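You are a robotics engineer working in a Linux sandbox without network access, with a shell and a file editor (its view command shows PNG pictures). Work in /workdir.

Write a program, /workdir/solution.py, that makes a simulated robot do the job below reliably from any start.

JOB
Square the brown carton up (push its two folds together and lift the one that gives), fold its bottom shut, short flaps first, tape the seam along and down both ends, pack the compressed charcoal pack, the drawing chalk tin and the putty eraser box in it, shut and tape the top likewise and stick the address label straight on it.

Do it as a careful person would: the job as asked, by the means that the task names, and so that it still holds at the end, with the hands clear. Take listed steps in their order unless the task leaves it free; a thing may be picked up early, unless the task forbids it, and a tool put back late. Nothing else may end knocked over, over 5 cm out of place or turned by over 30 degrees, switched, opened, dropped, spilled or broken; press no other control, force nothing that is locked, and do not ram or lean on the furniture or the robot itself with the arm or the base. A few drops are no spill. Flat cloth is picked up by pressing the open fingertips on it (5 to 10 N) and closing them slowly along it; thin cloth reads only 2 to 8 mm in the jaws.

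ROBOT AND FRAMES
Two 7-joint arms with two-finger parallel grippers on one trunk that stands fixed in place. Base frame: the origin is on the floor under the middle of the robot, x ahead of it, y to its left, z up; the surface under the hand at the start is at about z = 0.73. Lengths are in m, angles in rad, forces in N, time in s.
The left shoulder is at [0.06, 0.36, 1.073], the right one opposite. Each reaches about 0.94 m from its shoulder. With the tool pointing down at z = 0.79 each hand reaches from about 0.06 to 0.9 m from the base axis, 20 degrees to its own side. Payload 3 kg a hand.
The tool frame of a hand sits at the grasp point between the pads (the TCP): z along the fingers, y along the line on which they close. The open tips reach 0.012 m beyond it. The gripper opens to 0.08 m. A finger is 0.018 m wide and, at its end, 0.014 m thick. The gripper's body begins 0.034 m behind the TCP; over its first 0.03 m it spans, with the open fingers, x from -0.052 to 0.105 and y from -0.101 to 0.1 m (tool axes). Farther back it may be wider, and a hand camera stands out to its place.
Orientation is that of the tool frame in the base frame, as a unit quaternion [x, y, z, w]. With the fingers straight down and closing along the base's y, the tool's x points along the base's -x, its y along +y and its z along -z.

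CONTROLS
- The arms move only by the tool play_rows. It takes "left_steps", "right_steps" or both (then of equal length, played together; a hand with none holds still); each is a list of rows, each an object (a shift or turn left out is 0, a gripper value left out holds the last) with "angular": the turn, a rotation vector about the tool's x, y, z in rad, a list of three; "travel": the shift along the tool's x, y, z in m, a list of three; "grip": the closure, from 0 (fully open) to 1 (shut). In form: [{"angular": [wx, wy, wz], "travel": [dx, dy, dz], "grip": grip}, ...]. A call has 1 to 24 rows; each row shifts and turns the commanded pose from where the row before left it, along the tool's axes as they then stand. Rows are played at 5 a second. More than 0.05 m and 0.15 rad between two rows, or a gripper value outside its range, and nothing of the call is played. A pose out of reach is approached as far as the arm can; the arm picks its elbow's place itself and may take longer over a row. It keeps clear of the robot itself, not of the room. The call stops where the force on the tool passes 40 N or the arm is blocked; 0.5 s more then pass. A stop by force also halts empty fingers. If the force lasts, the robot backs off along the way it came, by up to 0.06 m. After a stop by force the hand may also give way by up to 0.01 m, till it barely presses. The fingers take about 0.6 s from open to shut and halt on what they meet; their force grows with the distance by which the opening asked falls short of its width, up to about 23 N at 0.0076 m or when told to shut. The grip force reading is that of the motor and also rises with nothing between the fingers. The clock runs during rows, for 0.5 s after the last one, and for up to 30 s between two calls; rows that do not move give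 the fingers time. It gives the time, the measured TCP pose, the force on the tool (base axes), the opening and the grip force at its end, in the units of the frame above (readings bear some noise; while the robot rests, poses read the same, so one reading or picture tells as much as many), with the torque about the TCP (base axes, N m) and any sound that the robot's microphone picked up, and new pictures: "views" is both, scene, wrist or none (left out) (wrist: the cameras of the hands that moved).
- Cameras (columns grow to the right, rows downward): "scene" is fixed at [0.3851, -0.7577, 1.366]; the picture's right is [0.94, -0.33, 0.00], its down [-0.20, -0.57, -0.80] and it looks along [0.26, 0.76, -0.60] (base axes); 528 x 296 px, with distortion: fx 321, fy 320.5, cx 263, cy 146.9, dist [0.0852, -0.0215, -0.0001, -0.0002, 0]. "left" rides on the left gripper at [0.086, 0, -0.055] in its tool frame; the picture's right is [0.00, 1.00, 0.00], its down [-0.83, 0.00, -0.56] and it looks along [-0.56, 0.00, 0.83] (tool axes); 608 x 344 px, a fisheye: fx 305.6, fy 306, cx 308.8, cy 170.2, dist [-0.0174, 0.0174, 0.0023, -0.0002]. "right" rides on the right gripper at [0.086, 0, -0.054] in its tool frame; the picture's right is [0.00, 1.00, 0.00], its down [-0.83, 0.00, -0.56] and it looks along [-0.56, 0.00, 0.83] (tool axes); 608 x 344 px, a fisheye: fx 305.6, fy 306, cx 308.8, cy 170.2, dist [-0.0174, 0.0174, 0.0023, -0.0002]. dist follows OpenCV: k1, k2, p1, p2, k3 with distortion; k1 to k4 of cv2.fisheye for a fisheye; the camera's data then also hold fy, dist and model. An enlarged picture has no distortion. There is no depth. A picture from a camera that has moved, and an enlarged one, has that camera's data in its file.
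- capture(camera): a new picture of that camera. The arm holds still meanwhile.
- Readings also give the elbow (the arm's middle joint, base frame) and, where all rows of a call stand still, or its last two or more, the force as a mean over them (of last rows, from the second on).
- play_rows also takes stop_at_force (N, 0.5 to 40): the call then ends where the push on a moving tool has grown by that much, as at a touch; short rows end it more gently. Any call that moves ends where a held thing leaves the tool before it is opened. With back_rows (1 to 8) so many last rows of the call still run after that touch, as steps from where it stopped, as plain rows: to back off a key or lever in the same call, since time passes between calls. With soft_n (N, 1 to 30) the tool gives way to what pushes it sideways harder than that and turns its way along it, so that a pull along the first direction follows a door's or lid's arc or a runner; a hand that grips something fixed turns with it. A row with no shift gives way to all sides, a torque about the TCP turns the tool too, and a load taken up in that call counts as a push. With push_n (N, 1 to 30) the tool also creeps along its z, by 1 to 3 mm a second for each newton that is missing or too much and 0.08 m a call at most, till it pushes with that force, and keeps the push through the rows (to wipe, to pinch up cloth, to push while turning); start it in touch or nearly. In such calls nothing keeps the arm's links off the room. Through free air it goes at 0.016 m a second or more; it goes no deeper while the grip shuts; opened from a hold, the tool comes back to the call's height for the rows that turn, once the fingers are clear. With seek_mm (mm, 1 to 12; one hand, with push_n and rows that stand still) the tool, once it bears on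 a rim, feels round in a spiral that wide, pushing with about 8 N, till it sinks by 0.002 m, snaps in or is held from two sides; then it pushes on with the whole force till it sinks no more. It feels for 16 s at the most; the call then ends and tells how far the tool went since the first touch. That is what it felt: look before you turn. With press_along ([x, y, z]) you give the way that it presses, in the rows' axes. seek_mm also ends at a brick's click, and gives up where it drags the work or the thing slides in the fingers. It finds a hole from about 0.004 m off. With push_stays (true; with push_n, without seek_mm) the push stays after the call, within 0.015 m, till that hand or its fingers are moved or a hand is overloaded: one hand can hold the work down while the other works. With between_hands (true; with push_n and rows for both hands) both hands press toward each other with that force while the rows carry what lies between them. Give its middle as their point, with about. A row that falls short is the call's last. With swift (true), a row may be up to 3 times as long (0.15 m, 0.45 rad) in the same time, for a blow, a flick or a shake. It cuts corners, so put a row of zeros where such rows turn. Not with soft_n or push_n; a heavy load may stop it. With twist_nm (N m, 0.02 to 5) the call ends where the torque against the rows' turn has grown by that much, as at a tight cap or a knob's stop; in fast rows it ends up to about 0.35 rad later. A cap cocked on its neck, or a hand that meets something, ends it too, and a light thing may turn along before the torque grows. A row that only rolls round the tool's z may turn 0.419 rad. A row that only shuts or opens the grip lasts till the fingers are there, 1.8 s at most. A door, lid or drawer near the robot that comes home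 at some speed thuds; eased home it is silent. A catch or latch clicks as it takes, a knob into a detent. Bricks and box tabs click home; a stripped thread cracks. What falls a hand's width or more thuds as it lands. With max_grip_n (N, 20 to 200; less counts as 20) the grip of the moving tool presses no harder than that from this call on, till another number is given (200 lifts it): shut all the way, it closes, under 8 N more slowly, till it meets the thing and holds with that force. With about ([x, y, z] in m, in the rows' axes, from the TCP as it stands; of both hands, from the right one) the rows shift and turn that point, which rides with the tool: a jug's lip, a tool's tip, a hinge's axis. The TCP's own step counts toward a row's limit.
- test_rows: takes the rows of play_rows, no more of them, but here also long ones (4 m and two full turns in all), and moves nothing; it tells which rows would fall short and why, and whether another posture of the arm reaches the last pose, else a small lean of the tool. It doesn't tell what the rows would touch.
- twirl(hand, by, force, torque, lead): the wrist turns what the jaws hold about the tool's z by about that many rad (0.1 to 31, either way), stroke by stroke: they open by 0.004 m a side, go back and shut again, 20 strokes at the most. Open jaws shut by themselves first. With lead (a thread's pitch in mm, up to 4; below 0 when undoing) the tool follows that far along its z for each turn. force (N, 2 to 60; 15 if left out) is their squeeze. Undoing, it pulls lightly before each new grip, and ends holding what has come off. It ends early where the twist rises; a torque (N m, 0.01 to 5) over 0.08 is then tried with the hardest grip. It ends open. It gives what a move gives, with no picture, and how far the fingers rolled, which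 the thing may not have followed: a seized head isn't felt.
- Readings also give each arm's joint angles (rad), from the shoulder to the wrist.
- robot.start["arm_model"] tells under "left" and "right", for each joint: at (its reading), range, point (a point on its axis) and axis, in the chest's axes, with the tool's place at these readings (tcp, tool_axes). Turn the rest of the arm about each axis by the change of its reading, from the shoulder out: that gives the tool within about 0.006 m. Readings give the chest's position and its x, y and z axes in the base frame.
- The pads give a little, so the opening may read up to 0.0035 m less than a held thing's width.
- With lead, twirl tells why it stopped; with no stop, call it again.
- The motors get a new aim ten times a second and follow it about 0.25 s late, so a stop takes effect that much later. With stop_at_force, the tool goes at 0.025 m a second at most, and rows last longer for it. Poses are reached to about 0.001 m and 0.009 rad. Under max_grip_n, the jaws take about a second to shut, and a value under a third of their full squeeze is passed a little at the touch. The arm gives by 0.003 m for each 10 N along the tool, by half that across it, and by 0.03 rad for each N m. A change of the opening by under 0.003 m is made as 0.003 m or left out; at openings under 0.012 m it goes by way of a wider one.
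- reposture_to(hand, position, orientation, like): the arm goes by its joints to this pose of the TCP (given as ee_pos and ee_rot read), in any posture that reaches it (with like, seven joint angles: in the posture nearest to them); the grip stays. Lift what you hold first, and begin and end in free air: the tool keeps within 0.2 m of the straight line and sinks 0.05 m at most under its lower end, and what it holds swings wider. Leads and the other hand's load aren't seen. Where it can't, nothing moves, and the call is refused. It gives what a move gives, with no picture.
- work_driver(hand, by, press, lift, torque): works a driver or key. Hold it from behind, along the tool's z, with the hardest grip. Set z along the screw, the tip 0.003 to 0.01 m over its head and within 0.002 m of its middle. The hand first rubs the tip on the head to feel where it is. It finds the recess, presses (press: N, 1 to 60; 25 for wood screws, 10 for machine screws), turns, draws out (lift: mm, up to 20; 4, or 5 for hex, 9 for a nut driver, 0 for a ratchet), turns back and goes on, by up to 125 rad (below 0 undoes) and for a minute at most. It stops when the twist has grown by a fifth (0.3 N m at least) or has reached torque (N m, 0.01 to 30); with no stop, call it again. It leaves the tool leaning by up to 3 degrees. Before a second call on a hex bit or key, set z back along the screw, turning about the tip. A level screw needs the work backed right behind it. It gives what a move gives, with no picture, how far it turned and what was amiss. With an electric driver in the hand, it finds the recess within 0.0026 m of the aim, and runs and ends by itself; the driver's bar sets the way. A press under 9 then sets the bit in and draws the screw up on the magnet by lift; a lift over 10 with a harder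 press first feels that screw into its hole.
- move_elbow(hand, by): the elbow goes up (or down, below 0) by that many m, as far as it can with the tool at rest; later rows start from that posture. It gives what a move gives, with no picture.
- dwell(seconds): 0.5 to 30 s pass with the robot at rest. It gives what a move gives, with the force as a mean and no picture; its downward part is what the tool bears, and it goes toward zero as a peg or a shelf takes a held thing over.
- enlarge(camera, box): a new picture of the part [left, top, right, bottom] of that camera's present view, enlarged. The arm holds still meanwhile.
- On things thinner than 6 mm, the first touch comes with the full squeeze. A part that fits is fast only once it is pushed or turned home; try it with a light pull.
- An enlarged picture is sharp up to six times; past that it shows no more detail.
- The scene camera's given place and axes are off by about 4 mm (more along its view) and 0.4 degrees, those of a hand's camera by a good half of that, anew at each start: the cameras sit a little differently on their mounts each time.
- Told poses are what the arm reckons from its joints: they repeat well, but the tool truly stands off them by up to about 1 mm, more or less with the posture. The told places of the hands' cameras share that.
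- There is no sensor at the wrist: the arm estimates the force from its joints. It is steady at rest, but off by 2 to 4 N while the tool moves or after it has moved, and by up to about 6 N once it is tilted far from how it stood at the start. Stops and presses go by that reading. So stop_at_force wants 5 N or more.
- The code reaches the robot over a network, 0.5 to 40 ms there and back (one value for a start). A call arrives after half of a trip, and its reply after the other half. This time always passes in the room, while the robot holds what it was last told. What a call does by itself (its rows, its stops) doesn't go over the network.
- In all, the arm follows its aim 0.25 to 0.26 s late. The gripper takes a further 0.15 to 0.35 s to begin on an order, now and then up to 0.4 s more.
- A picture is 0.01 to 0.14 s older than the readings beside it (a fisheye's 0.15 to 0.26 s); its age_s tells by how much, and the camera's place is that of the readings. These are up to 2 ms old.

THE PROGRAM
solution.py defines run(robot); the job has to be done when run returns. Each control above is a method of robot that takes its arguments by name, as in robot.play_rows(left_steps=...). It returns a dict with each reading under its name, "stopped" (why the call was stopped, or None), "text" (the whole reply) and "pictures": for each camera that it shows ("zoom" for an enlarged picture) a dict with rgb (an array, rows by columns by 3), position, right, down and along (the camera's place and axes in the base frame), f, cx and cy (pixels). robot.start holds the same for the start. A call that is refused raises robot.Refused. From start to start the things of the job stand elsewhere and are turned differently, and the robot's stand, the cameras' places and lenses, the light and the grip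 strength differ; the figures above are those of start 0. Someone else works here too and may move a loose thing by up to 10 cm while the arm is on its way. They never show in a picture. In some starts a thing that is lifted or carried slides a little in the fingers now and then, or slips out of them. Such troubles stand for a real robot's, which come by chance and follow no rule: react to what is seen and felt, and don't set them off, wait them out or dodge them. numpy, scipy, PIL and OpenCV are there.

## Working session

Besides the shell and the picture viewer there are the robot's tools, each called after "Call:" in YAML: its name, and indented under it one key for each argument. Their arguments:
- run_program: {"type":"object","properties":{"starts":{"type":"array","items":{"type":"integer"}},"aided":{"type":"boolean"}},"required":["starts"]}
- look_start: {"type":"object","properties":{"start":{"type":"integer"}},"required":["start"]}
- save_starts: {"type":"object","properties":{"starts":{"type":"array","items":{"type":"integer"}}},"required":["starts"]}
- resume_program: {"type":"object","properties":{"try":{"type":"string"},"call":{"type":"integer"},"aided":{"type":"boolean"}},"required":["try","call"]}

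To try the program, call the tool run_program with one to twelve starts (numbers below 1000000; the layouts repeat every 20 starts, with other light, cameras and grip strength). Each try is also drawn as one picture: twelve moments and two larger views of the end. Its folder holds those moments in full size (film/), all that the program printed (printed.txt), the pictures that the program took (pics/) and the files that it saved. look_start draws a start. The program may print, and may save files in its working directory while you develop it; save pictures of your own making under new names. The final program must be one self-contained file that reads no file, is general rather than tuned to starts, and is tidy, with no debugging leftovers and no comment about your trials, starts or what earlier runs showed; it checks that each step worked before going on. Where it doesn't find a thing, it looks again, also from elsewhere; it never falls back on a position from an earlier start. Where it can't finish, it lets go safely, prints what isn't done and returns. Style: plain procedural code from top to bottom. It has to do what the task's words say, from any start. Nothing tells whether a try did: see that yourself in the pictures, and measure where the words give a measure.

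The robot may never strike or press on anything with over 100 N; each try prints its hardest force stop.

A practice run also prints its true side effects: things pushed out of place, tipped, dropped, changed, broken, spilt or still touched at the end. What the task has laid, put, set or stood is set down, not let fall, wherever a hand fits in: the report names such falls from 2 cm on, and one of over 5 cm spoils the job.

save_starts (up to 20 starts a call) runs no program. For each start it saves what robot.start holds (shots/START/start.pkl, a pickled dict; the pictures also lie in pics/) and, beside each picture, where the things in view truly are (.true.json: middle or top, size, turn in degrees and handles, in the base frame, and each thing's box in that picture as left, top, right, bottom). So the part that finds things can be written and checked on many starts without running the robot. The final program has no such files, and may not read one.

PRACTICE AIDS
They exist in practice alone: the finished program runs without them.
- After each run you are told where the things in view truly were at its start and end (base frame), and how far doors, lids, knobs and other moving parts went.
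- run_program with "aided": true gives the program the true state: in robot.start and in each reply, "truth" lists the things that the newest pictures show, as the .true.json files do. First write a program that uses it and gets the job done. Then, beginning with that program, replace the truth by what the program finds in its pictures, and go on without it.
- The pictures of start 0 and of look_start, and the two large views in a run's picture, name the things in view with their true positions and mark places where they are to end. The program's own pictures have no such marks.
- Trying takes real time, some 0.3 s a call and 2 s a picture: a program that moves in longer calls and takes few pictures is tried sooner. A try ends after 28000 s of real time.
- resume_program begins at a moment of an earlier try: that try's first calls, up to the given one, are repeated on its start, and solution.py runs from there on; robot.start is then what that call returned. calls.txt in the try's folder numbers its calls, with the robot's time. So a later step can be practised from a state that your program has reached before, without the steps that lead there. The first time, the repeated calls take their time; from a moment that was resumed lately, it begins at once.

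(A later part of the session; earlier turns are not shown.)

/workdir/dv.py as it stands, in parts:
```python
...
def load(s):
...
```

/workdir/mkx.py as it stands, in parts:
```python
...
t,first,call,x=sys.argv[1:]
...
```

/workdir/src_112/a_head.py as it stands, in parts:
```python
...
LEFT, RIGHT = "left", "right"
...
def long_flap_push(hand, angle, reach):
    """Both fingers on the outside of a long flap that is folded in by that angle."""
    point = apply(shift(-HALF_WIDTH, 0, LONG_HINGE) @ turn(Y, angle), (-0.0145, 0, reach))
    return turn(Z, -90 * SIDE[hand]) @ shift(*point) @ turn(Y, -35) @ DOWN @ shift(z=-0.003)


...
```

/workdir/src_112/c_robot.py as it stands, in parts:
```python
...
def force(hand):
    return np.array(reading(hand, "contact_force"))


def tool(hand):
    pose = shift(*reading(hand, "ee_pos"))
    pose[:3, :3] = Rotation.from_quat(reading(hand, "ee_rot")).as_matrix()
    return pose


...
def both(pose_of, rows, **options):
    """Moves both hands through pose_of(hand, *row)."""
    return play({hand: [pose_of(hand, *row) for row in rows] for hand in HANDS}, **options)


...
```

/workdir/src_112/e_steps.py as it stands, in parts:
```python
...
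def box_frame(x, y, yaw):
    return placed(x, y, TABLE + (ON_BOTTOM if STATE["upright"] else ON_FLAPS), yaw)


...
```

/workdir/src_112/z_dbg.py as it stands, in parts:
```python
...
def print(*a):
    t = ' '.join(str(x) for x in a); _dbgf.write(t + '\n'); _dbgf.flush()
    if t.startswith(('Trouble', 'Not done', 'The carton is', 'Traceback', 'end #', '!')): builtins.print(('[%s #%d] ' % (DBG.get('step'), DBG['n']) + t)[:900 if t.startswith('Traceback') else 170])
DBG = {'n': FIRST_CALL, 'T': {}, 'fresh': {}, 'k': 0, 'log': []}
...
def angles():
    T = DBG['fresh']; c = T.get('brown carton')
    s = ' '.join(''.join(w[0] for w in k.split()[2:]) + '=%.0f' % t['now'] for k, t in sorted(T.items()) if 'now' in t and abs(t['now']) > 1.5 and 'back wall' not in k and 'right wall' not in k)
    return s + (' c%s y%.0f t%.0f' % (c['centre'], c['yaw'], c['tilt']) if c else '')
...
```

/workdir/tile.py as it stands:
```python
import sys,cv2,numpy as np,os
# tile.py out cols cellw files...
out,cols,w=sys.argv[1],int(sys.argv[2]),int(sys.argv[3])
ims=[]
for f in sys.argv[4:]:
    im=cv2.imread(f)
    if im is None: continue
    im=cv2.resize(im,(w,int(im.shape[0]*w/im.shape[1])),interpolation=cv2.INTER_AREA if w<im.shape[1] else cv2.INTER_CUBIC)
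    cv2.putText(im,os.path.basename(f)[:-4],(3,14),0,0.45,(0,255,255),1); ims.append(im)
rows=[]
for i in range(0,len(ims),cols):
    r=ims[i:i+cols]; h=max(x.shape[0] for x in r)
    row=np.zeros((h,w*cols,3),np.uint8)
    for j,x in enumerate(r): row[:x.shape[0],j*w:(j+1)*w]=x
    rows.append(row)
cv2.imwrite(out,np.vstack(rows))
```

View /workdir/runs/112_start130/film.png

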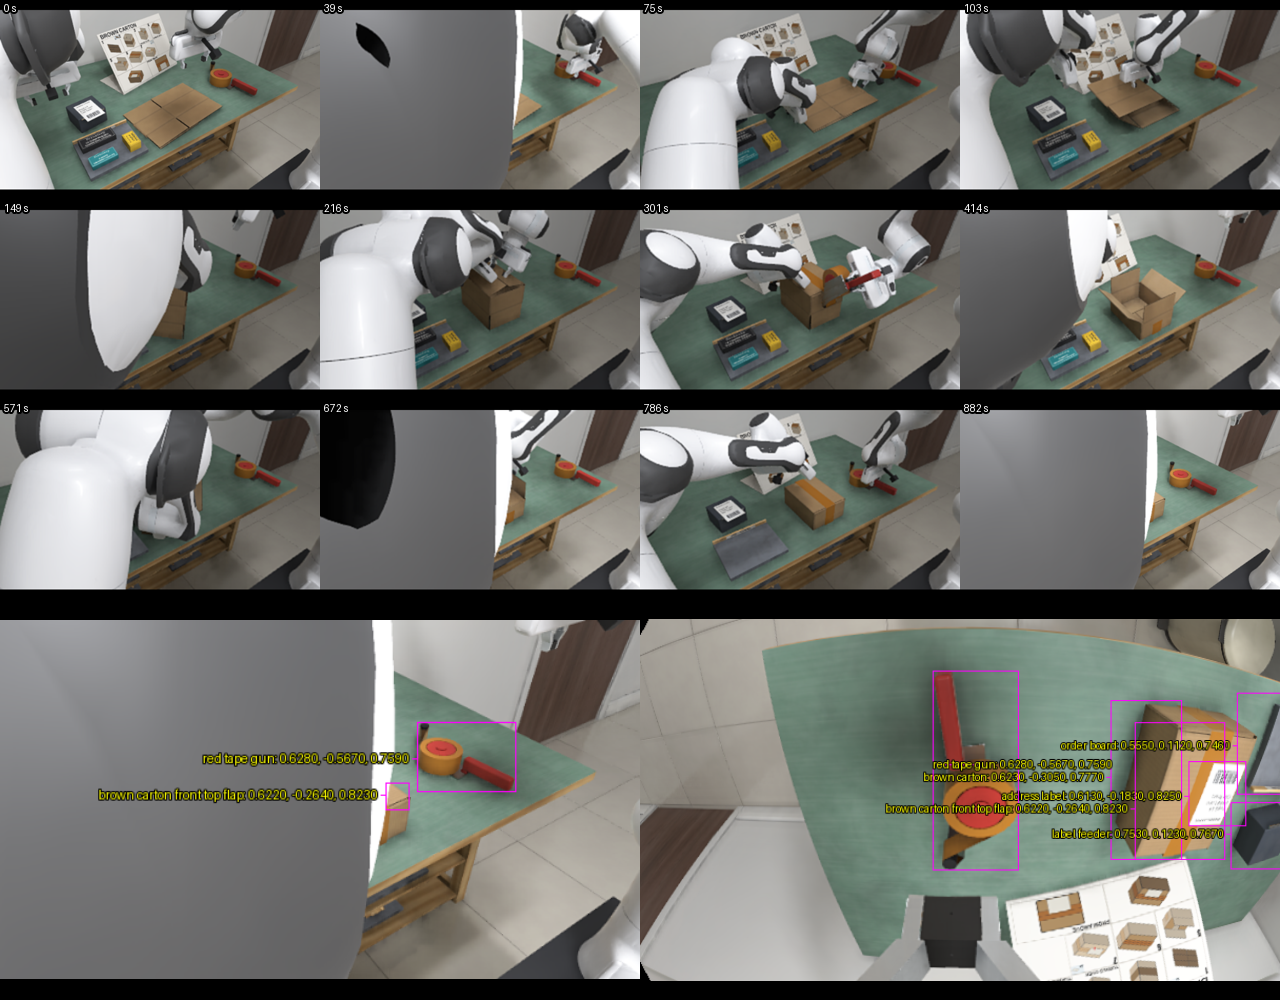

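```bash
cd /workdir && ls runs/112_start124/pics | tail -12; fs=""; for d in runs/112_start1{24,25,26,27,28,29,30,31,32}; do f=$(ls $d/pics/*_left.png | tail -1); cp $f v/e_${d##*start}.png; fs="$fs v/e_${d##*start}.png"; done; python3 tile.py v/a.png 3 500 $fs
```

```text
505_left.json
505_left.png
519_left.json
519_left.png
520_right.json
520_right.png
538_left.json
538_left.png
539_right.json
539_right.png
543_right.json
543_right.png
```

View /workdir/v/a.png

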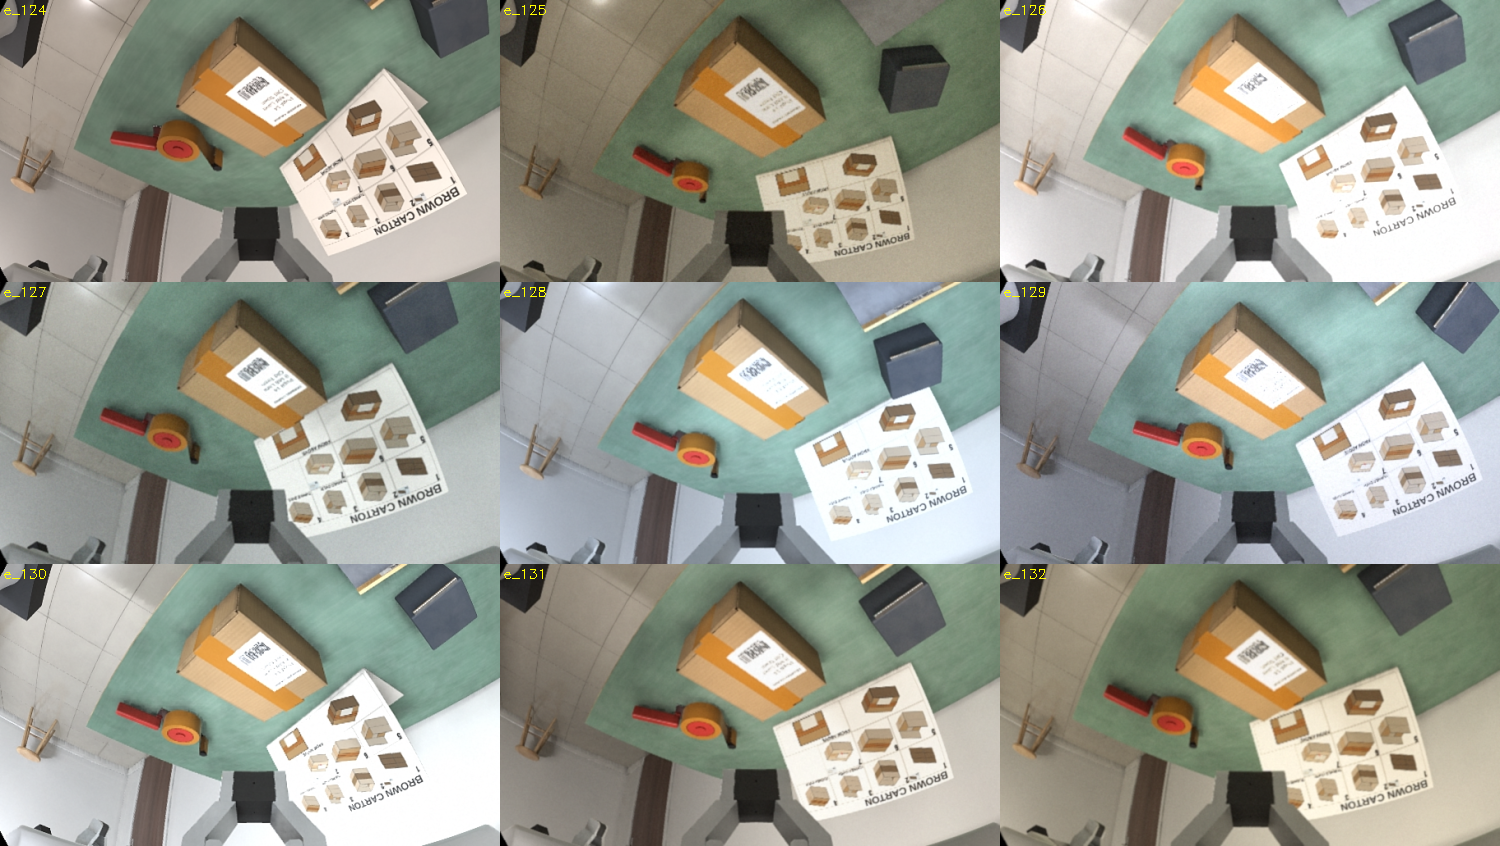

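```bash
cd /workdir && cat lg; grep -n "Trouble" runs/109_start108/dbg.txt; grep -n "fold_long" runs/109_start108/log.txt | cut -c1-420 | tail -14; sed -n 340,392p runs/112_start130/calls.txt | cut -c1-160
```

```text
#!/bin/sh
# lg <try> <from> <to> [pattern]: compact log
awk -v a=$2 -v b=$3 '$1>=a && $1<=b' /workdir/runs/$1*/log.txt | grep -v ' capt ' | grep -E "${4:-.}" | sed 's/E\[[^]]*\]//g; s/<[a-z<][^|]*//; s/; the commanded pose.*//; s/, /,/g; s/  */ /g; s/ play / /; s/stops so far: [0-9]*//' | cut -c1-250
32:Trouble: the tape gun slipped out of the jaws
38:Trouble: the tape gun slipped out of the jaws
94:Trouble: the chalk tin slipped out of the jaws
123:Trouble: stopped in row 1 (right hand): the force on the tool passed its limit at 40 N (the readings are from after the stop); the commanded pose is now the measured one
138:Trouble: the carton is not seen as it should be
151:Trouble: the carton is not seen as it should be
164:Trouble: the carton is not seen as it should be
106:106 t192 play carry:1038<fold_long_flaps:1070 | R[0.5363, -0.2307, 0.9675] F[-0.8, 0.0, -0.3] o0.0480 E[ 0.13 -0.34  1.39] | lbf=91 lw=90 rbf=91 c[0.534, -0.231, 0.856] y-39 t90 | 
108:108 t197 play carry:1040<fold_long_flaps:1070 | R[0.6198, -0.3118, 0.9684] F[0.1, -0.3, 0.5] o0.0030 E[ 0.2  -0.4   1.37] | lbf=91 lw=88 rbf=91 c[0.619, -0.313, 0.857] y0 t90 | 
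116:116 t209 play travel:486<fold_long_flaps:1077 | L[0.6216, -0.0968, 1.0023] F[-0.5, 0.4, -0.8] o0.0720 E[0.26 0.27 1.32] R[0.6221, -0.3648, 1.0026] F[3.3, 2.9, -0.2] o0.0720 E[ 0.2  -0.36  1.37] | lbf=91 lw=88 rbf=91 c[0.619, -0.312, 0.856] y0 t90 | 
117:117 t214 play fold_long_flaps:1078<<module>:74 | L[0.6233, -0.1967, 0.9247] F[-1.1, 5.6, 4.5] o0.0720 E[0.3  0.21 1.24] R[0.6221, -0.2638, 0.9244] F[2.7, -1.0, 4.5] o0.0720 E[ 0.23 -0.32  1.35] | bbf=84 fbf=85 lbf=91 lw=88 rbf=91 c[0.62, -0.312, 0.856] y0 t90 | 
118:118 t215 play fold_long_flaps:1078<<module>:74 | L[0.6233, -0.1975, 0.9196] F[-0.6, 4.2, 5.4] o0.0720 E[0.3  0.21 1.24] R[0.6223, -0.2626, 0.92] F[2.8, -1.1, 6.1] o0.0720 E[ 0.23 -0.32  1.35] | bbf=90 fbf=90 lbf=91 lw=88 rbf=91 c[0.62, -0.312, 0.856] y0 t90 | 
119:119 t224 dwel fold_long_flaps:1079<<module>:74 | L[0.6231, -0.1977, 0.9193] F[-0.7, 3.7, 4.4] o0.0717 E[0.3  0.21 1.24] R[0.6223, -0.2625, 0.92] F[2.7, -1.3, 6.1] o0.0720 E[ 0.23 -0.32  1.35] | bbf=90 fbf=90 lbf=91 lw=88 rbf=91 c[0.62, -0.312, 0.856] y0 t90 | 
120:120 t225 play fold_long_flaps:1080<<module>:74 | L[0.6223, -0.1646, 0.9615] F[-2.6, 1.4, -1.5] o0.0720 E[0.28 0.23 1.27] R[0.6207, -0.2958, 0.9618] F[3.9, 3.2, -1.1] o0.0720 E[ 0.21 -0.34  1.36] | bbf=53 fbf=53 lbf=91 lw=88 rbf=91 c[0.619, -0.312, 0.856] y0 t90 | 
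446:446 t806 play carry:1038<fold_long_flaps:1070 | R[0.5042, -0.2696, 0.8648] F[1.5, -0.8, 2.1] o0.0480 E[ 0.17 -0.34  1.38] | bbf=90 fbf=90 ftf=-48 lbf=90 ltf=92 lw=88 rbf=90 rtf=90 c[0.538, -0.236, 0.777] y139 t90 | 
448:448 t810 play carry:1040<fold_long_flaps:1070 | R[0.6193, -0.3593, 0.8662] F[2.1, 2.0, 5.3] o0.0033 E[ 0.29 -0.36  1.31] | bbf=90 fbf=90 ftf=-48 lbf=90 ltf=92 lw=88 rbf=90 rtf=90 c[0.622, -0.312, 0.777] y-179 t90 | 
454:454 t821 play travel:486<fold_long_flaps:1077 | L[0.6184, -0.0416, 0.8494] F[-0.8, -0.5, -1.1] o0.0720 E[0.3  0.27 1.27] R[0.6198, -0.4205, 0.8493] F[3.6, 2.0, 0.1] o0.0723 E[ 0.29 -0.35  1.3 ] | bbf=90 btf=-48 fbf=90 ftf=-48 ltf=92 lw=88 rtf=90 c[0.622, -0.312, 0.777] y-180 t90 | 
455:455 t827 play fold_long_flaps:1078<<module>:74 | L[0.6184, -0.1968, 0.8459] F[0.6, 4.6, 4.8] o0.0720 E[0.31 0.19 1.2 ] R[0.62, -0.2659, 0.8461] F[3.3, -2.7, 5.0] o0.0723 E[ 0.27 -0.3   1.32] | bbf=90 btf=83 fbf=90 ftf=84 lbf=90 ltf=92 lw=88 rbf=90 rtf=90 c[0.623, -0.313, 0.777] y-180 t90 | 
456:456 t828 play fold_long_flaps:1078<<module>:74 | L[0.6186, -0.1992, 0.8437] F[-1.1, 1.4, 3.2] o0.0720 E[0.31 0.19 1.2 ] R[0.6197, -0.264, 0.8426] F[2.7, 1.4, 4.4] o0.0723 E[ 0.27 -0.3   1.31] | bbf=90 btf=86 fbf=90 ftf=88 lbf=90 ltf=92 rbf=90 rtf=90 c[0.623, -0.313, 0.777] y-180 t90 | stops so far: 1, the hardest at 40 N stopped in row 1 (right hand): the force on the tool passed its limit at 40 N (the readings a
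340 596.4 s play_rows
341 597.3 s play_rows
342 601.0 s play_rows
343 601.0 s capture
344 601.0 s capture
345 605.7 s play_rows
346 610.5 s play_rows
347 611.6 s play_rows
348 612.9 s play_rows
349 615.9 s reposture_to
350 620.6 s play_rows
351 623.7 s play_rows
352 623.7 s capture
353 623.8 s capture
354 627.2 s reposture_to
355 631.8 s play_rows
356 632.9 s play_rows
357 634.4 s play_rows
358 636.1 s play_rows
359 637.2 s play_rows
360 638.1 s play_rows
361 641.7 s play_rows
362 641.7 s capture
363 641.7 s capture
364 646.0 s play_rows
365 650.5 s play_rows
366 651.6 s play_rows
367 652.9 s play_rows
368 655.9 s reposture_to
369 660.6 s play_rows
370 662.2 s reposture_to
371 665.3 s play_rows
372 665.3 s capture
373 665.4 s capture
374 667.2 s reposture_to
375 671.1 s play_rows
376 672.2 s play_rows
377 673.5 s play_rows
378 675.2 s play_rows
379 676.3 s play_rows
380 677.2 s play_rows
381 680.7 s play_rows
382 680.7 s capture
383 680.7 s capture
384 685.0 s play_rows
385 690.3 s play_rows
386 691.0 s play_rows
387 699.5 s dwell
388 700.8 s play_rows
389 704.5 s play_rows
390 704.5 s capture
391 704.5 s capture
392 706.8 s play_rows
```

```bash
cd /workdir && for d in runs/111_* runs/109_* runs/110_*; do echo $d; grep "fold_long" $d/log.txt | grep -v "travel\|capt" | sed -e 's/E\[[^]]*\]//g' | awk -F'|' '{print $1 $3 "|" $4}' | cut -c1-260 | grep -B1 dwel | grep -v "^--" | grep -v dwel; done
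```

```text
runs/111_start112
120 t217 play fold_long_flaps:1085<<module>:74  bbf=89 fbf=89 lbf=90 lw=88 rbf=90 c[0.622, -0.308, 0.856] y0 t90 | 
345 t612 play fold_long_flaps:1085<<module>:74  bbf=90 btf=90 fbf=90 ftf=90 lbf=90 ltf=91 lw=88 rtf=90 c[0.622, -0.308, 0.777] y-180 t90 | 
runs/111_start113
119 t220 play fold_long_flaps:1085<<module>:74  bbf=90 fbf=89 lbf=92 lw=88 rbf=91 c[0.624, -0.26, 0.856] y0 t90 | 
350 t638 play fold_long_flaps:1085<<module>:74  bbf=90 btf=90 fbf=90 ftf=90 lbf=90 ltf=90 rbf=90 rtf=90 c[0.626, -0.261, 0.777] y180 t90 | 
runs/111_start114
118 t210 play fold_long_flaps:1085<<module>:74  bbf=89 fbf=89 lbf=90 lw=88 rbf=90 c[0.621, -0.252, 0.856] y0 t90 | 
349 t618 play fold_long_flaps:1085<<module>:74  bbf=90 btf=89 fbf=90 ftf=89 lbf=90 ltf=90 lw=88 rtf=90 c[0.625, -0.252, 0.777] y180 t90 | 
runs/111_start115
118 t214 play fold_long_flaps:1085<<module>:74  bbf=88 fbf=89 lbf=90 lw=88 rbf=92 c[0.622, -0.303, 0.856] y0 t90 | 
451 t847 play fold_long_flaps:1085<<module>:74  bbf=90 btf=88 fbf=90 ftf=90 lbf=90 ltf=90 lw=88 rtf=92 c[0.625, -0.303, 0.777] y180 t90 | 
runs/111_start116
118 t210 play fold_long_flaps:1085<<module>:74  bbf=90 fbf=89 lbf=90 lw=88 rbf=90 c[0.618, -0.313, 0.856] y0 t90 | 
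344 t607 play fold_long_flaps:1085<<module>:74  bbf=90 btf=90 fbf=90 ftf=90 lbf=90 ltf=90 lw=88 rbf=90 rtf=90 c[0.623, -0.313, 0.777] y180 t90 | 
runs/111_start117
121 t220 play fold_long_flaps:1085<<module>:74  bbf=90 fbf=89 lbf=92 lw=88 rbf=90 c[0.618, -0.253, 0.856] y-1 t90 | 
362 t641 play fold_long_flaps:1085<<module>:74  bbf=90 btf=90 fbf=90 ftf=87 lbf=90 ltf=90 rbf=90 rtf=91 c[0.62, -0.238, 0.777] y180 t90 | 
runs/111_start118
118 t212 play fold_long_flaps:1085<<module>:74  bbf=89 fbf=88 lbf=90 lw=88 rbf=90 c[0.621, -0.251, 0.856] y0 t90 | 
347 t614 play fold_long_flaps:1085<<module>:74  bbf=90 btf=89 fbf=90 ftf=89 lbf=90 ltf=90 rbf=90 rtf=92 c[0.624, -0.253, 0.777] y180 t90 | 
runs/111_start119
119 t212 play fold_long_flaps:1085<<module>:74  bbf=89 fbf=89 lbf=91 lw=88 rbf=92 c[0.623, -0.251, 0.856] y1 t90 | 
383 t660 play fold_long_flaps:1085<<module>:74  bbf=90 btf=90 fbf=90 ftf=90 lbf=90 ltf=90 lw=88 rtf=92 c[0.625, -0.251, 0.777] y180 t90 | 
runs/111_start120
116 t211 play fold_long_flaps:1085<<module>:74  bbf=88 fbf=89 lbf=90 lw=88 rbf=91 c[0.619, -0.259, 0.856] y0 t90 | 
346 t616 play fold_long_flaps:1085<<module>:74  bbf=90 btf=90 fbf=90 ftf=90 lbf=90 ltf=90 lw=88 rbf=90 rtf=90 c[0.624, -0.257, 0.777] y180 t90 | 
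runs/111_start121
123 t218 play fold_long_flaps:1085<<module>:74  bbf=89 fbf=89 lbf=90 lw=88 rbf=90 c[0.62, -0.251, 0.856] y0 t90 | 
354 t620 play fold_long_flaps:1085<<module>:74  bbf=90 btf=90 fbf=90 ftf=90 lbf=90 ltf=92 lw=88 rbf=90 rtf=90 c[0.624, -0.252, 0.777] y180 t90 | 
runs/111_start122
112 t204 play fold_long_flaps:1085<<module>:74  bbf=88 fbf=90 lbf=90 lw=88 rbf=90 c[0.653, -0.25, 0.856] y0 t90 | 
338 t609 play fold_long_flaps:1085<<module>:74  bbf=90 btf=90 fbf=90 ftf=90 lbf=90 ltf=90 lw=88 rtf=90 c[0.655, -0.251, 0.777] y180 t90 | 
runs/111_start123
119 t214 play fold_long_flaps:1085<<module>:74  bbf=89 fbf=88 lbf=91 lw=88 rbf=90 c[0.619, -0.293, 0.856] y-1 t90 | 
359 t638 play fold_long_flaps:1085<<module>:74  bbf=90 btf=90 fbf=90 ftf=86 lbf=90 ltf=90 lw=89 rtf=90 c[0.622, -0.278, 0.777] y-180 t90 | 
runs/109_start105
120 t218 play fold_long_flaps:1078<<module>:74  bbf=89 fbf=90 lbf=90 lw=88 rbf=90 c[0.618, -0.255, 0.856] y0 t90 | 
355 t638 play fold_long_flaps:1078<<module>:74  bbf=90 btf=90 fbf=90 ftf=90 lbf=90 ltf=90 lw=88 rbf=90 rtf=90 c[0.622, -0.254, 0.777] y179 t90 | 
runs/109_start106
121 t223 play fold_long_flaps:1078<<module>:74  bbf=89 fbf=90 lbf=90 lw=88 rbf=91 c[0.62, -0.303, 0.856] y0 t90 | 
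360 t641 play fold_long_flaps:1078<<module>:74  bbf=90 btf=90 fbf=90 ftf=90 lbf=90 ltf=91 lw=88 rtf=90 c[0.624, -0.301, 0.777] y-180 t90 | 
runs/109_start108
118 t215 play fold_long_flaps:1078<<module>:74  bbf=90 fbf=90 lbf=91 lw=88 rbf=91 c[0.62, -0.312, 0.856] y0 t90 | 
runs/109_start109
118 t220 play fold_long_flaps:1078<<module>:74  bbf=88 fbf=90 lbf=90 lw=88 rbf=90 c[0.621, -0.251, 0.856] y0 t90 | 
347 t629 play fold_long_flaps:1078<<module>:74  bbf=90 btf=88 fbf=90 ftf=90 lbf=90 ltf=90 rbf=90 rtf=90 c[0.624, -0.254, 0.777] y-180 t90 | 
runs/109_start110
120 t216 play fold_long_flaps:1078<<module>:74  bbf=89 fbf=89 lbf=90 lw=88 rbf=92 c[0.621, -0.287, 0.856] y0 t90 | 
348 t613 play fold_long_flaps:1078<<module>:74  bbf=90 btf=90 fbf=90 ftf=90 lbf=90 ltf=91 lw=88 rtf=91 c[0.623, -0.288, 0.777] y180 t90 | 
runs/109_start111
118 t215 play fold_long_flaps:1078<<module>:74  bbf=90 fbf=90 lbf=90 lw=88 rbf=90 c[0.624, -0.316, 0.856] y0 t90 | 
406 t774 play fold_long_flaps:1078<<module>:74  bbf=90 btf=90 fbf=90 ftf=90 lbf=90 ltf=90 lw=88 rtf=91 c[0.626, -0.317, 0.777] y180 t90 | 
runs/110_start108
467 t858 play fold_long_flaps:1085<experiment:1702  bbf=90 btf=90 fbf=90 ftf=90 lbf=90 ltf=92 rbf=90 rtf=90 c[0.623, -0.313, 0.777] y-180 t90 | stops so far: 1, the hardest at 40 N
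```

```bash
cd /workdir && ls runs/112_start130/pics | awk -F_ '$1>385 && $1<470' | grep png | tr '\n' ' '; cat mkx.py; cat x.py
```

```text
389_left.png 390_right.png 399_left.png 400_right.png 410_left.png 411_right.png 420_left.png 421_right.png 431_left.png 432_right.png 439_left.png 440_right.png 442_left.png 443_right.png 448_right.png 452_right.png 456_right.png 461_right.png #!/usr/bin/env python3
# mkx.py <try> <state step> <call> <experiment file>: experiment() runs with that step's STATE, aim = measured
import sys,glob,base64
src=''.join(open(f'/workdir/src/{f}.py').read() for f in ('a_head','b_shapes','c_robot','d_vision','e_steps'))
t,first,call,x=sys.argv[1:]
f=glob.glob(f'/workdir/runs/{t}*/state_{int(first):02d}_*.pkl')[0]
res=base64.b64encode(open(f,'rb').read()).decode()
src+=f'\n\nFIRST,LAST,FIRST_CALL,RESYNC,RESUME=0,99,{call},{int(f[:-4].split("_")[-1])!=int(call)},{res!r}\n'+open('/workdir/src/z_dbg.py').read()+'''
print=builtins.print
def zoom(name,c,half=0.25):
    p=DBG.get('scene') or call('capture',camera='scene')['pictures']['scene']; DBG['scene']=p
    d=np.array(c)-p['position']; z=d@p['along']; u=p['cx']+p['f']*(d@p['right'])/z; v=p['cy']+p['f']*(d@p['down'])/z; r=p['f']*half/z
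    cv2.imwrite(name+'.png',np.asarray(call('enlarge',camera='scene',box=[int(b) for b in (max(0,u-r),max(0,v-r),min(527,u+r),min(295,v+r))])['pictures']['zoom']['rgb'])[:,:,::-1])
def snap(name,hand): cv2.imwrite(name+'.png',np.asarray(call('capture',camera=hand)['pictures'][hand]['rgb'])[:,:,::-1])
'''+open(x).read()+'\ndef _run(robot):\n    begin(robot); experiment()\n'
open('/workdir/solution.py','w').write(src); compile(src,'solution.py','exec')
def experiment():
    for step in (fold_long_flaps, lambda: tape_seam("gun's own")):
        print(_attempt(step))
```

```bash
cd /workdir && p=runs/112_start130/pics; python3 tile.py v/a.png 2 760 $p/389_left.png $p/390_right.png $p/399_left.png $p/400_right.png $p/420_left.png $p/421_right.png; python3 -c "
import json
for n in ('389_left','399_left','410_left','420_left','431_left'): print(n, json.load(open('$p/'+n+'.json')).get('time'), list(json.load(open('$p/'+n+'.json')))[:20])"
```

```text
389_left None ['position', 'right', 'down', 'along', 'f', 'cx', 'cy', 'fy', 'dist', 'model', 'age_s']
399_left None ['position', 'right', 'down', 'along', 'f', 'cx', 'cy', 'fy', 'dist', 'model', 'age_s']
410_left None ['position', 'right', 'down', 'along', 'f', 'cx', 'cy', 'fy', 'dist', 'model', 'age_s']
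420_left None ['position', 'right', 'down', 'along', 'f', 'cx', 'cy', 'fy', 'dist', 'model', 'age_s']
431_left None ['position', 'right', 'down', 'along', 'f', 'cx', 'cy', 'fy', 'dist', 'model', 'age_s']
```

View /workdir/v/a.png

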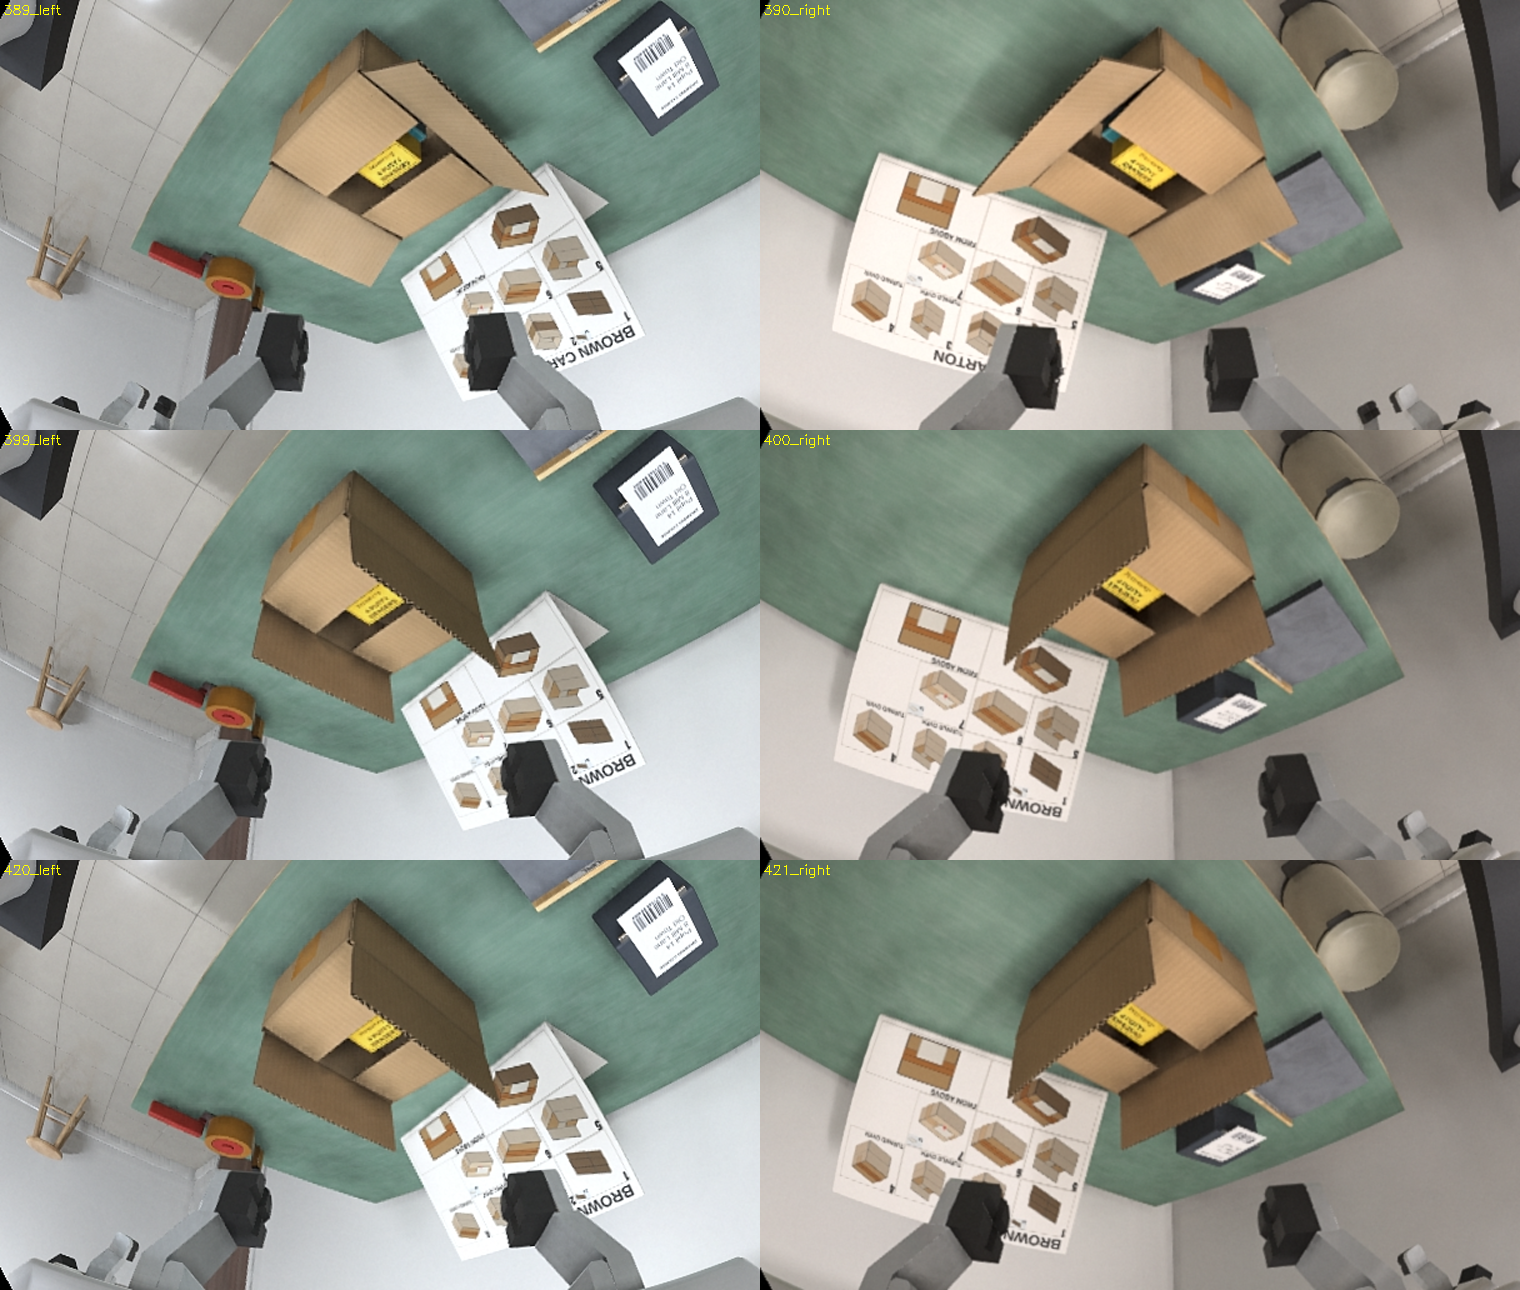

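```bash
cd /workdir && cat > x.py <<'EOF'
def experiment():
    l, r = tool(LEFT)[:3,3], tool(RIGHT)[:3,3]
    mid=(l+r)/2; d=l-r; yaw=np.degrees(np.arctan2(d[1],d[0]))-90
    box=box_frame(mid[0],mid[1],yaw)
    call('capture',camera='left'); call('capture',camera='right'); r=call('play_rows',left_steps=[{}],right_steps=[{}],views='both')
    T=DBG['T']
    print(mid.round(4),round(yaw,1),{k[13:]:(t['centre'],t['yaw']) for k,t in T.items() if 'wall' in k or k=='brown carton'})
    print({k[13:]:t['now'] for k,t in T.items() if 'now' in t})
    def pose(hand, angle):
        return box @ long_flap_push(hand, angle, np.interp(angle, (0, 90), (0.06, 0.05)))
    both(pose,[(a,) for a in np.linspace(-70,11.5,6)],speed=0.05)
    for a in np.arange(19.6,94,8.15):
        try: both(pose,[(a,)],speed=0.05)
        except Trouble as e: print(e)
        print(round(a),force(LEFT),force(RIGHT),angles().replace('bbf=90 ','').replace('fbf=90 ','').replace('lbf=90 ','').replace('rbf=90 ',''))
EOF
python3 mkx.py 109_start110 14 345 x.py
```

```text
(no output)
```

Call:
resume_program:
  try: "112_start130"
  call: 345
  aided: true

```text
start 130: the program ran to its end; ended at 606 s after 3 calls; force stops 0; side effects: none; picture: runs/113_start130/film.png
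truly, at the start (base frame, m): brown carton middle [0.593, -0.133, 0.732], turned -82.0 degrees; compressed charcoal pack middle [0.599, 0.142, 0.76], turned -89.0 degrees; brown carton inside top [0.554, -0.139, 0.813], turned -82.0 degrees; drawing chalk tin middle [0.509, 0.156, 0.759], turned -89.0 degrees; putty eraser box middle [0.52, 0.041, 0.765], turned 1.0 degrees; address label middle [0.727, 0.119, 0.805], turned -81.0 degrees; label feeder middle [0.753, 0.123, 0.767], turned -81.0 degrees; order board middle [0.555, 0.112, 0.746], turned -89.0 degrees; brown carton back bottom flap middle [0.529, -0.303, 0.741], turned to 0.0 degrees (shut 90.0, open 0.0); brown carton front bottom flap middle [0.507, -0.145, 0.732], turned to 0.0 degrees (shut 90.0, open 0.0); brown carton back wall middle [0.614, -0.292, 0.741], turned to 178.0 degrees (shut 90.0, open 0.0); brown carton left bottom flap middle [0.507, -0.114, 0.738], turned to 0.0 degrees (shut 90.0, open 0.0); brown carton left wall middle [0.589, -0.103, 0.738], turned to 2.0 degrees (shut 90.0, open 0.0); brown carton back top flap middle [0.7, -0.28, 0.741], turned to 0.0 degrees (shut 90.0, open 0.0); brown carton front top flap middle [0.679, -0.122, 0.732], turned to 0.0 degrees (shut 90.0, open 0.0); brown carton left top flap middle [0.671, -0.093, 0.738], turned to 0.0 degrees (shut 90.0, open 0.0)
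truly, at the end (base frame, m): brown carton middle [0.624, -0.293, 0.777], turned 180.0 degrees; putty eraser box middle [0.619, -0.207, 0.796], turned 90.0 degrees; address label middle [0.727, 0.119, 0.805], turned -81.0 degrees; brown carton front top flap middle [0.624, -0.323, 0.85], turned to -49.1 degrees (shut 90.0, open 0.0); brown carton back top flap middle [0.618, -0.099, 0.85], turned to -48.5 degrees (shut 90.0, open 0.0); brown carton back wall middle [0.618, -0.129, 0.777], turned to 92.3 degrees (shut 90.0, open 0.0); order board middle [0.555, 0.112, 0.746], turned -89.0 degrees; brown carton front bottom flap middle [0.624, -0.252, 0.732], turned to 90.0 degrees (shut 90.0, open 0.0); brown carton back bottom flap middle [0.618, -0.17, 0.732], turned to 90.0 degrees (shut 90.0, open 0.0); brown carton left top flap middle [0.692, -0.212, 0.82], turned to 89.4 degrees (shut 90.0, open 0.0); brown carton right top flap middle [0.549, -0.209, 0.824], turned to 83.6 degrees (shut 90.0, open 0.0); label feeder middle [0.753, 0.123, 0.767], turned -81.0 degrees; brown carton left bottom flap middle [0.692, -0.212, 0.735], turned to 89.7 degrees (shut 90.0, open 0.0); brown carton right wall middle [0.509, -0.211, 0.777], turned to 87.7 degrees (shut 90.0, open 0.0); brown carton left wall middle [0.732, -0.211, 0.777], turned to 87.7 degrees (shut 90.0, open 0.0); red tape gun middle [0.617, -0.739, 0.759], turned 0.0 degrees
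truly, parts that move: brown carton back bottom flap turns from 90 (shut) to 0 (open) degrees: 0 at the start, -2.5 to 90.3 on the way, 90 at the end; brown carton front bottom flap turns from 90 (shut) to 0 (open) degrees: 0 at the start, 0 to 90.3 on the way, 90 at the end; brown carton back wall turns from 90 (shut) to 0 (open) degrees: 178 at the start, 45 to 178 on the way, 92.3 at the end; brown carton left bottom flap turns from 90 (shut) to 0 (open) degrees: 0 at the start, 0 to 148.3 on the way, 89.7 at the end; brown carton left wall turns from 90 (shut) to 0 (open) degrees: 2 at the start, 2 to 135 on the way, 87.7 at the end; brown carton back top flap turns from 90 (shut) to 0 (open) degrees: 0 at the start, -84.9 to 1.4 on the way, -48.5 at the end; brown carton front top flap turns from 90 (shut) to 0 (open) degrees: 0 at the start, -85.6 to 1.9 on the way, -49.1 at the end; brown carton left top flap turns from 90 (shut) to 0 (open) degrees: 0 at the start, 0 to 148.8 on the way, 89.4 at the end
Traceback (most recent call last):
  File "solution.py", line 1693, in run
    try: _run(robot)
         ~~~~^^^^^^^
  File "solution.py", line 1722, in _run
    begin(robot); experiment()
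                  ~~~~~~~~~~^^
  File "solution.py", line 1711, in experiment
    print(mid.round(4),round(yaw,1),{k[13:]:(t['centre'],t['yaw']) for k,t in T.items() if 'wall' in k or k=='brown carton'})
                                                         ~^^^^^^^
KeyError: 'yaw'

end #348 t606 cpu 1
```

```bash
cd /workdir && sed -n 305,344p runs/112_start130/calls.txt | tr '\n' ';'; echo; for d in runs/111_* runs/109_*; do grep "fold_short" $d/log.txt | grep dwel | sed -e 's/E\[[^]]*\]//g; s/[LR]\[[^]]*\]//g; s/bbf=90 //; s/fbf=90 //' | awk -F'|' -v d=${d##*start} '{print d, $2, $3}' | cut -c1-200; done
```

```text
305 531.4 s play_rows;306 532.5 s play_rows;307 533.4 s play_rows;308 534.9 s reposture_to;309 539.2 s play_rows;310 539.2 s capture;311 539.2 s capture;312 542.6 s reposture_to;313 546.8 s play_rows;314 551.3 s play_rows;315 552.0 s play_rows;316 553.1 s play_rows;317 554.2 s play_rows;318 555.3 s play_rows;319 557.0 s play_rows;320 557.8 s play_rows;321 566.3 s dwell;322 567.2 s play_rows;323 568.5 s play_rows;324 569.6 s play_rows;325 571.3 s play_rows;326 573.0 s play_rows;327 576.0 s reposture_to;328 579.3 s play_rows;329 579.3 s capture;330 579.4 s capture;331 580.5 s reposture_to;332 582.4 s play_rows;333 582.4 s capture;334 582.5 s capture;335 584.2 s reposture_to;336 589.1 s play_rows;337 590.4 s play_rows;338 591.9 s play_rows;339 595.3 s play_rows;340 596.4 s play_rows;341 597.3 s play_rows;342 601.0 s play_rows;343 601.0 s capture;344 601.0 s capture;
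112   F[0.5, 1.4, 1.8] o0.0249   F[3.1, 0.0, 0.7] o0.0250    lbf=148 lw=91 rbf=148 c[0.537, -0.222, 0.858] y-40 t90 
112   F[-2.2, 4.0, 3.5] o0.0249   F[0.3, -2.6, -2.3] o0.0231    btf=-48 lbf=90 ltf=151 lw=88 rbf=90 rtf=148 c[0.54, -0.23, 0.778] y139 t90 
113   F[-4.6, 1.6, 0.4] o0.0221   F[2.8, -6.4, 0.1] o0.0230    lbf=153 lw=90 rbf=150 c[0.535, -0.221, 0.857] y-40 t90 
113   F[0.1, 3.1, 1.2] o0.0246   F[2.1, -3.3, -0.5] o0.0246    btf=-48 lbf=90 ltf=150 lw=88 rbf=90 rtf=149 c[0.538, -0.226, 0.778] y140 t90 
114   F[-2.5, 2.0, 2.0] o0.0250   F[3.9, -0.4, -1.0] o0.0252    lbf=147 lw=90 rbf=149 c[0.534, -0.22, 0.858] y-40 t90 
114   F[-2.4, 1.7, -1.3] o0.0255   F[1.8, -0.1, 1.0] o0.0257    btf=-49 lbf=90 ltf=149 lw=88 rbf=90 rtf=148 c[0.538, -0.225, 0.778] y140 t90 
115   F[-2.2, 3.1, 0.5] o0.0248   F[2.6, 0.3, -0.4] o0.0228    lbf=148 lw=90 rbf=152 c[0.535, -0.218, 0.857] y-40 t90 
115   F[-2.0, 3.0, -2.7] o0.0231   F[1.6, -0.1, 0.7] o0.0248    btf=-48 lbf=90 ltf=150 lw=88 rbf=90 rtf=152 c[0.54, -0.226, 0.778] y140 t90 
116   F[-1.7, 1.8, 0.2] o0.0245   F[1.8, 0.4, -0.8] o0.0248    lbf=149 lw=90 rbf=149 c[0.535, -0.229, 0.857] y-40 t90 
116   F[-0.3, 2.7, 0.8] o0.0245   F[1.4, -1.5, -0.3] o0.0245    btf=-48 lbf=90 ltf=150 lw=88 rbf=90 rtf=148 c[0.54, -0.234, 0.778] y138 t90 
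117   F[-3.2, 2.1, -1.4] o0.0223   F[2.2, -2.1, 0.4] o0.0246    lbf=152 lw=90 rbf=149 c[0.535, -0.22, 0.857] y-40 t90 
117   F[-5.4, 5.6, 4.4] o0.0226   F[6.1, -4.0, 1.9] o0.0247    ftf=-49 lbf=90 ltf=147 lw=88 rbf=90 rtf=151 c[0.539, -0.224, 0.777] y140 t90 
118   F[-1.8, 0.4, -0.3] o0.0239   F[2.3, -0.9, -0.3] o0.0247    lbf=150 lw=90 rbf=149 c[0.535, -0.221, 0.857] y-40 t90 
118   F[-2.0, 2.6, -1.1] o0.0230   F[1.8, -0.4, -1.7] o0.0248    ftf=-49 lbf=90 ltf=149 lw=88 rbf=90 rtf=152 c[0.54, -0.224, 0.778] y140 t90 
119   F[-3.5, 2.2, 0.7] o0.0238   F[4.3, -1.6, 0.1] o0.0224    lbf=150 lw=91 rbf=152 c[0.536, -0.222, 0.857] y-40 t90 
119   F[-2.8, 4.1, 0.0] o0.0231   F[4.0, -3.5, -3.2] o0.0235    btf=-48 lbf=90 ltf=151 lw=88 rbf=90 rtf=152 c[0.538, -0.226, 0.778] y140 t90 
120   F[-3.1, 1.5, 2.3] o0.0246   F[2.9, -0.5, 0.7] o0.0244    lbf=148 lw=90 rbf=150 c[0.535, -0.22, 0.858] y-40 t90 
120   F[-2.8, 4.0, 0.9] o0.0249   F[1.5, -1.2, -1.2] o0.0249    btf=-48 lbf=90 ltf=150 lw=88 rbf=90 rtf=148 c[0.538, -0.225, 0.778] y140 t90 
121   F[-2.6, 4.0, -0.7] o0.0231   F[3.3, -0.6, 0.0] o0.0244    lbf=151 lw=90 rbf=149 c[0.538, -0.221, 0.857] y-40 t90 
121   F[-3.1, 3.4, 3.1] o0.0239   F[4.4, -2.5, -1.3] o0.0235    btf=-48 lbf=90 ltf=153 lw=88 rbf=90 rtf=149 c[0.538, -0.226, 0.778] y140 t90 
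122   F[-1.8, 3.1, 1.8] o0.0244   F[3.4, -0.3, -0.9] o0.0244    lbf=150 lw=90 rbf=148 c[0.558, -0.221, 0.857] y-40 t90 
122   F[-2.4, 2.6, 3.3] o0.0243   F[3.7, -1.9, 0.8] o0.0247    btf=-48 lbf=90 ltf=149 lw=88 rbf=90 rtf=149 c[0.562, -0.226, 0.778] y139 t90 
123   F[-1.8, 2.8, 0.3] o0.0232   F[0.7, -2.0, -0.3] o0.0251    lbf=150 lw=90 rbf=147 c[0.537, -0.22, 0.857] y-40 t90 
123   F[-0.7, 4.5, 2.7] o0.0232   F[-0.1, -4.1, -1.1] o0.0245    btf=-48 lbf=90 ltf=148 lw=88 rbf=90 rtf=149 c[0.538, -0.225, 0.777] y139 t90 
105   F[-2.5, 0.5, 2.9] o0.0246   F[1.0, -2.0, 0.0] o0.0246    lbf=147 lw=90 rbf=150 c[0.535, -0.219, 0.857] y-40 t90 
105   F[-3.3, 0.7, 0.8] o0.0246   F[-0.1, -3.0, 2.0] o0.0244    btf=-49 lbf=90 ltf=148 lw=88 rbf=90 rtf=149 c[0.539, -0.224, 0.777] y139 t90 
106   F[-2.1, 0.6, 1.8] o0.0248   F[3.1, 0.6, -0.7] o0.0233    lbf=147 lw=90 rbf=151 c[0.533, -0.22, 0.857] y-40 t90 
106   F[-0.9, 0.6, 1.5] o0.0246   F[2.7, -1.3, 0.5] o0.0237    ftf=-49 lbf=90 ltf=151 lw=88 rbf=90 rtf=149 c[0.54, -0.224, 0.778] y139 t90 
108   F[-3.5, 3.3, -1.5] o0.0237   F[6.1, -0.2, -0.3] o0.0240    lbf=151 lw=90 rbf=151 c[0.535, -0.231, 0.858] y-39 t90 
108   F[-2.2, 2.2, 0.9] o0.0237   F[5.0, -1.7, -1.5] o0.0234    ftf=-48 lbf=90 ltf=151 lw=88 rbf=90 rtf=151 c[0.538, -0.236, 0.778] y139 t90 
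109   F[-1.2, 2.9, 0.3] o0.0251   F[1.0, -1.6, 1.7] o0.0251    lbf=147 lw=90 rbf=148 c[0.532, -0.219, 0.857] y-40 t90 
109   F[-2.0, 2.9, -1.0] o0.0247   F[1.0, -1.8, 2.5] o0.0251    ftf=-49 lbf=90 ltf=148 lw=88 rbf=90 rtf=150 c[0.54, -0.224, 0.778] y140 t90 
110   F[-6.4, 3.7, -1.7] o0.0238   F[5.2, -1.8, -0.3] o0.0224    lbf=149 lw=90 rbf=152 c[0.536, -0.222, 0.858] y-40 t90 
110   F[-2.6, 4.1, 0.8] o0.0231   F[4.8, -1.1, -0.5] o0.0238    btf=-48 lbf=90 ltf=151 lw=88 rbf=90 rtf=151 c[0.538, -0.224, 0.778] y139 t90 
111   F[0.0, 2.6, 1.6] o0.0239   F[3.3, 1.4, 3.0] o0.0252    lbf=149 lw=90 rbf=148 c[0.534, -0.236, 0.858] y-40 t90 
111   F[0.7, 3.0, -0.4] o0.0239   F[4.0, -1.6, 2.5] o0.0252    ftf=-47 lbf=90 ltf=148 lw=88 rbf=90 rtf=151 c[0.538, -0.24, 0.778] y139 t90 
```

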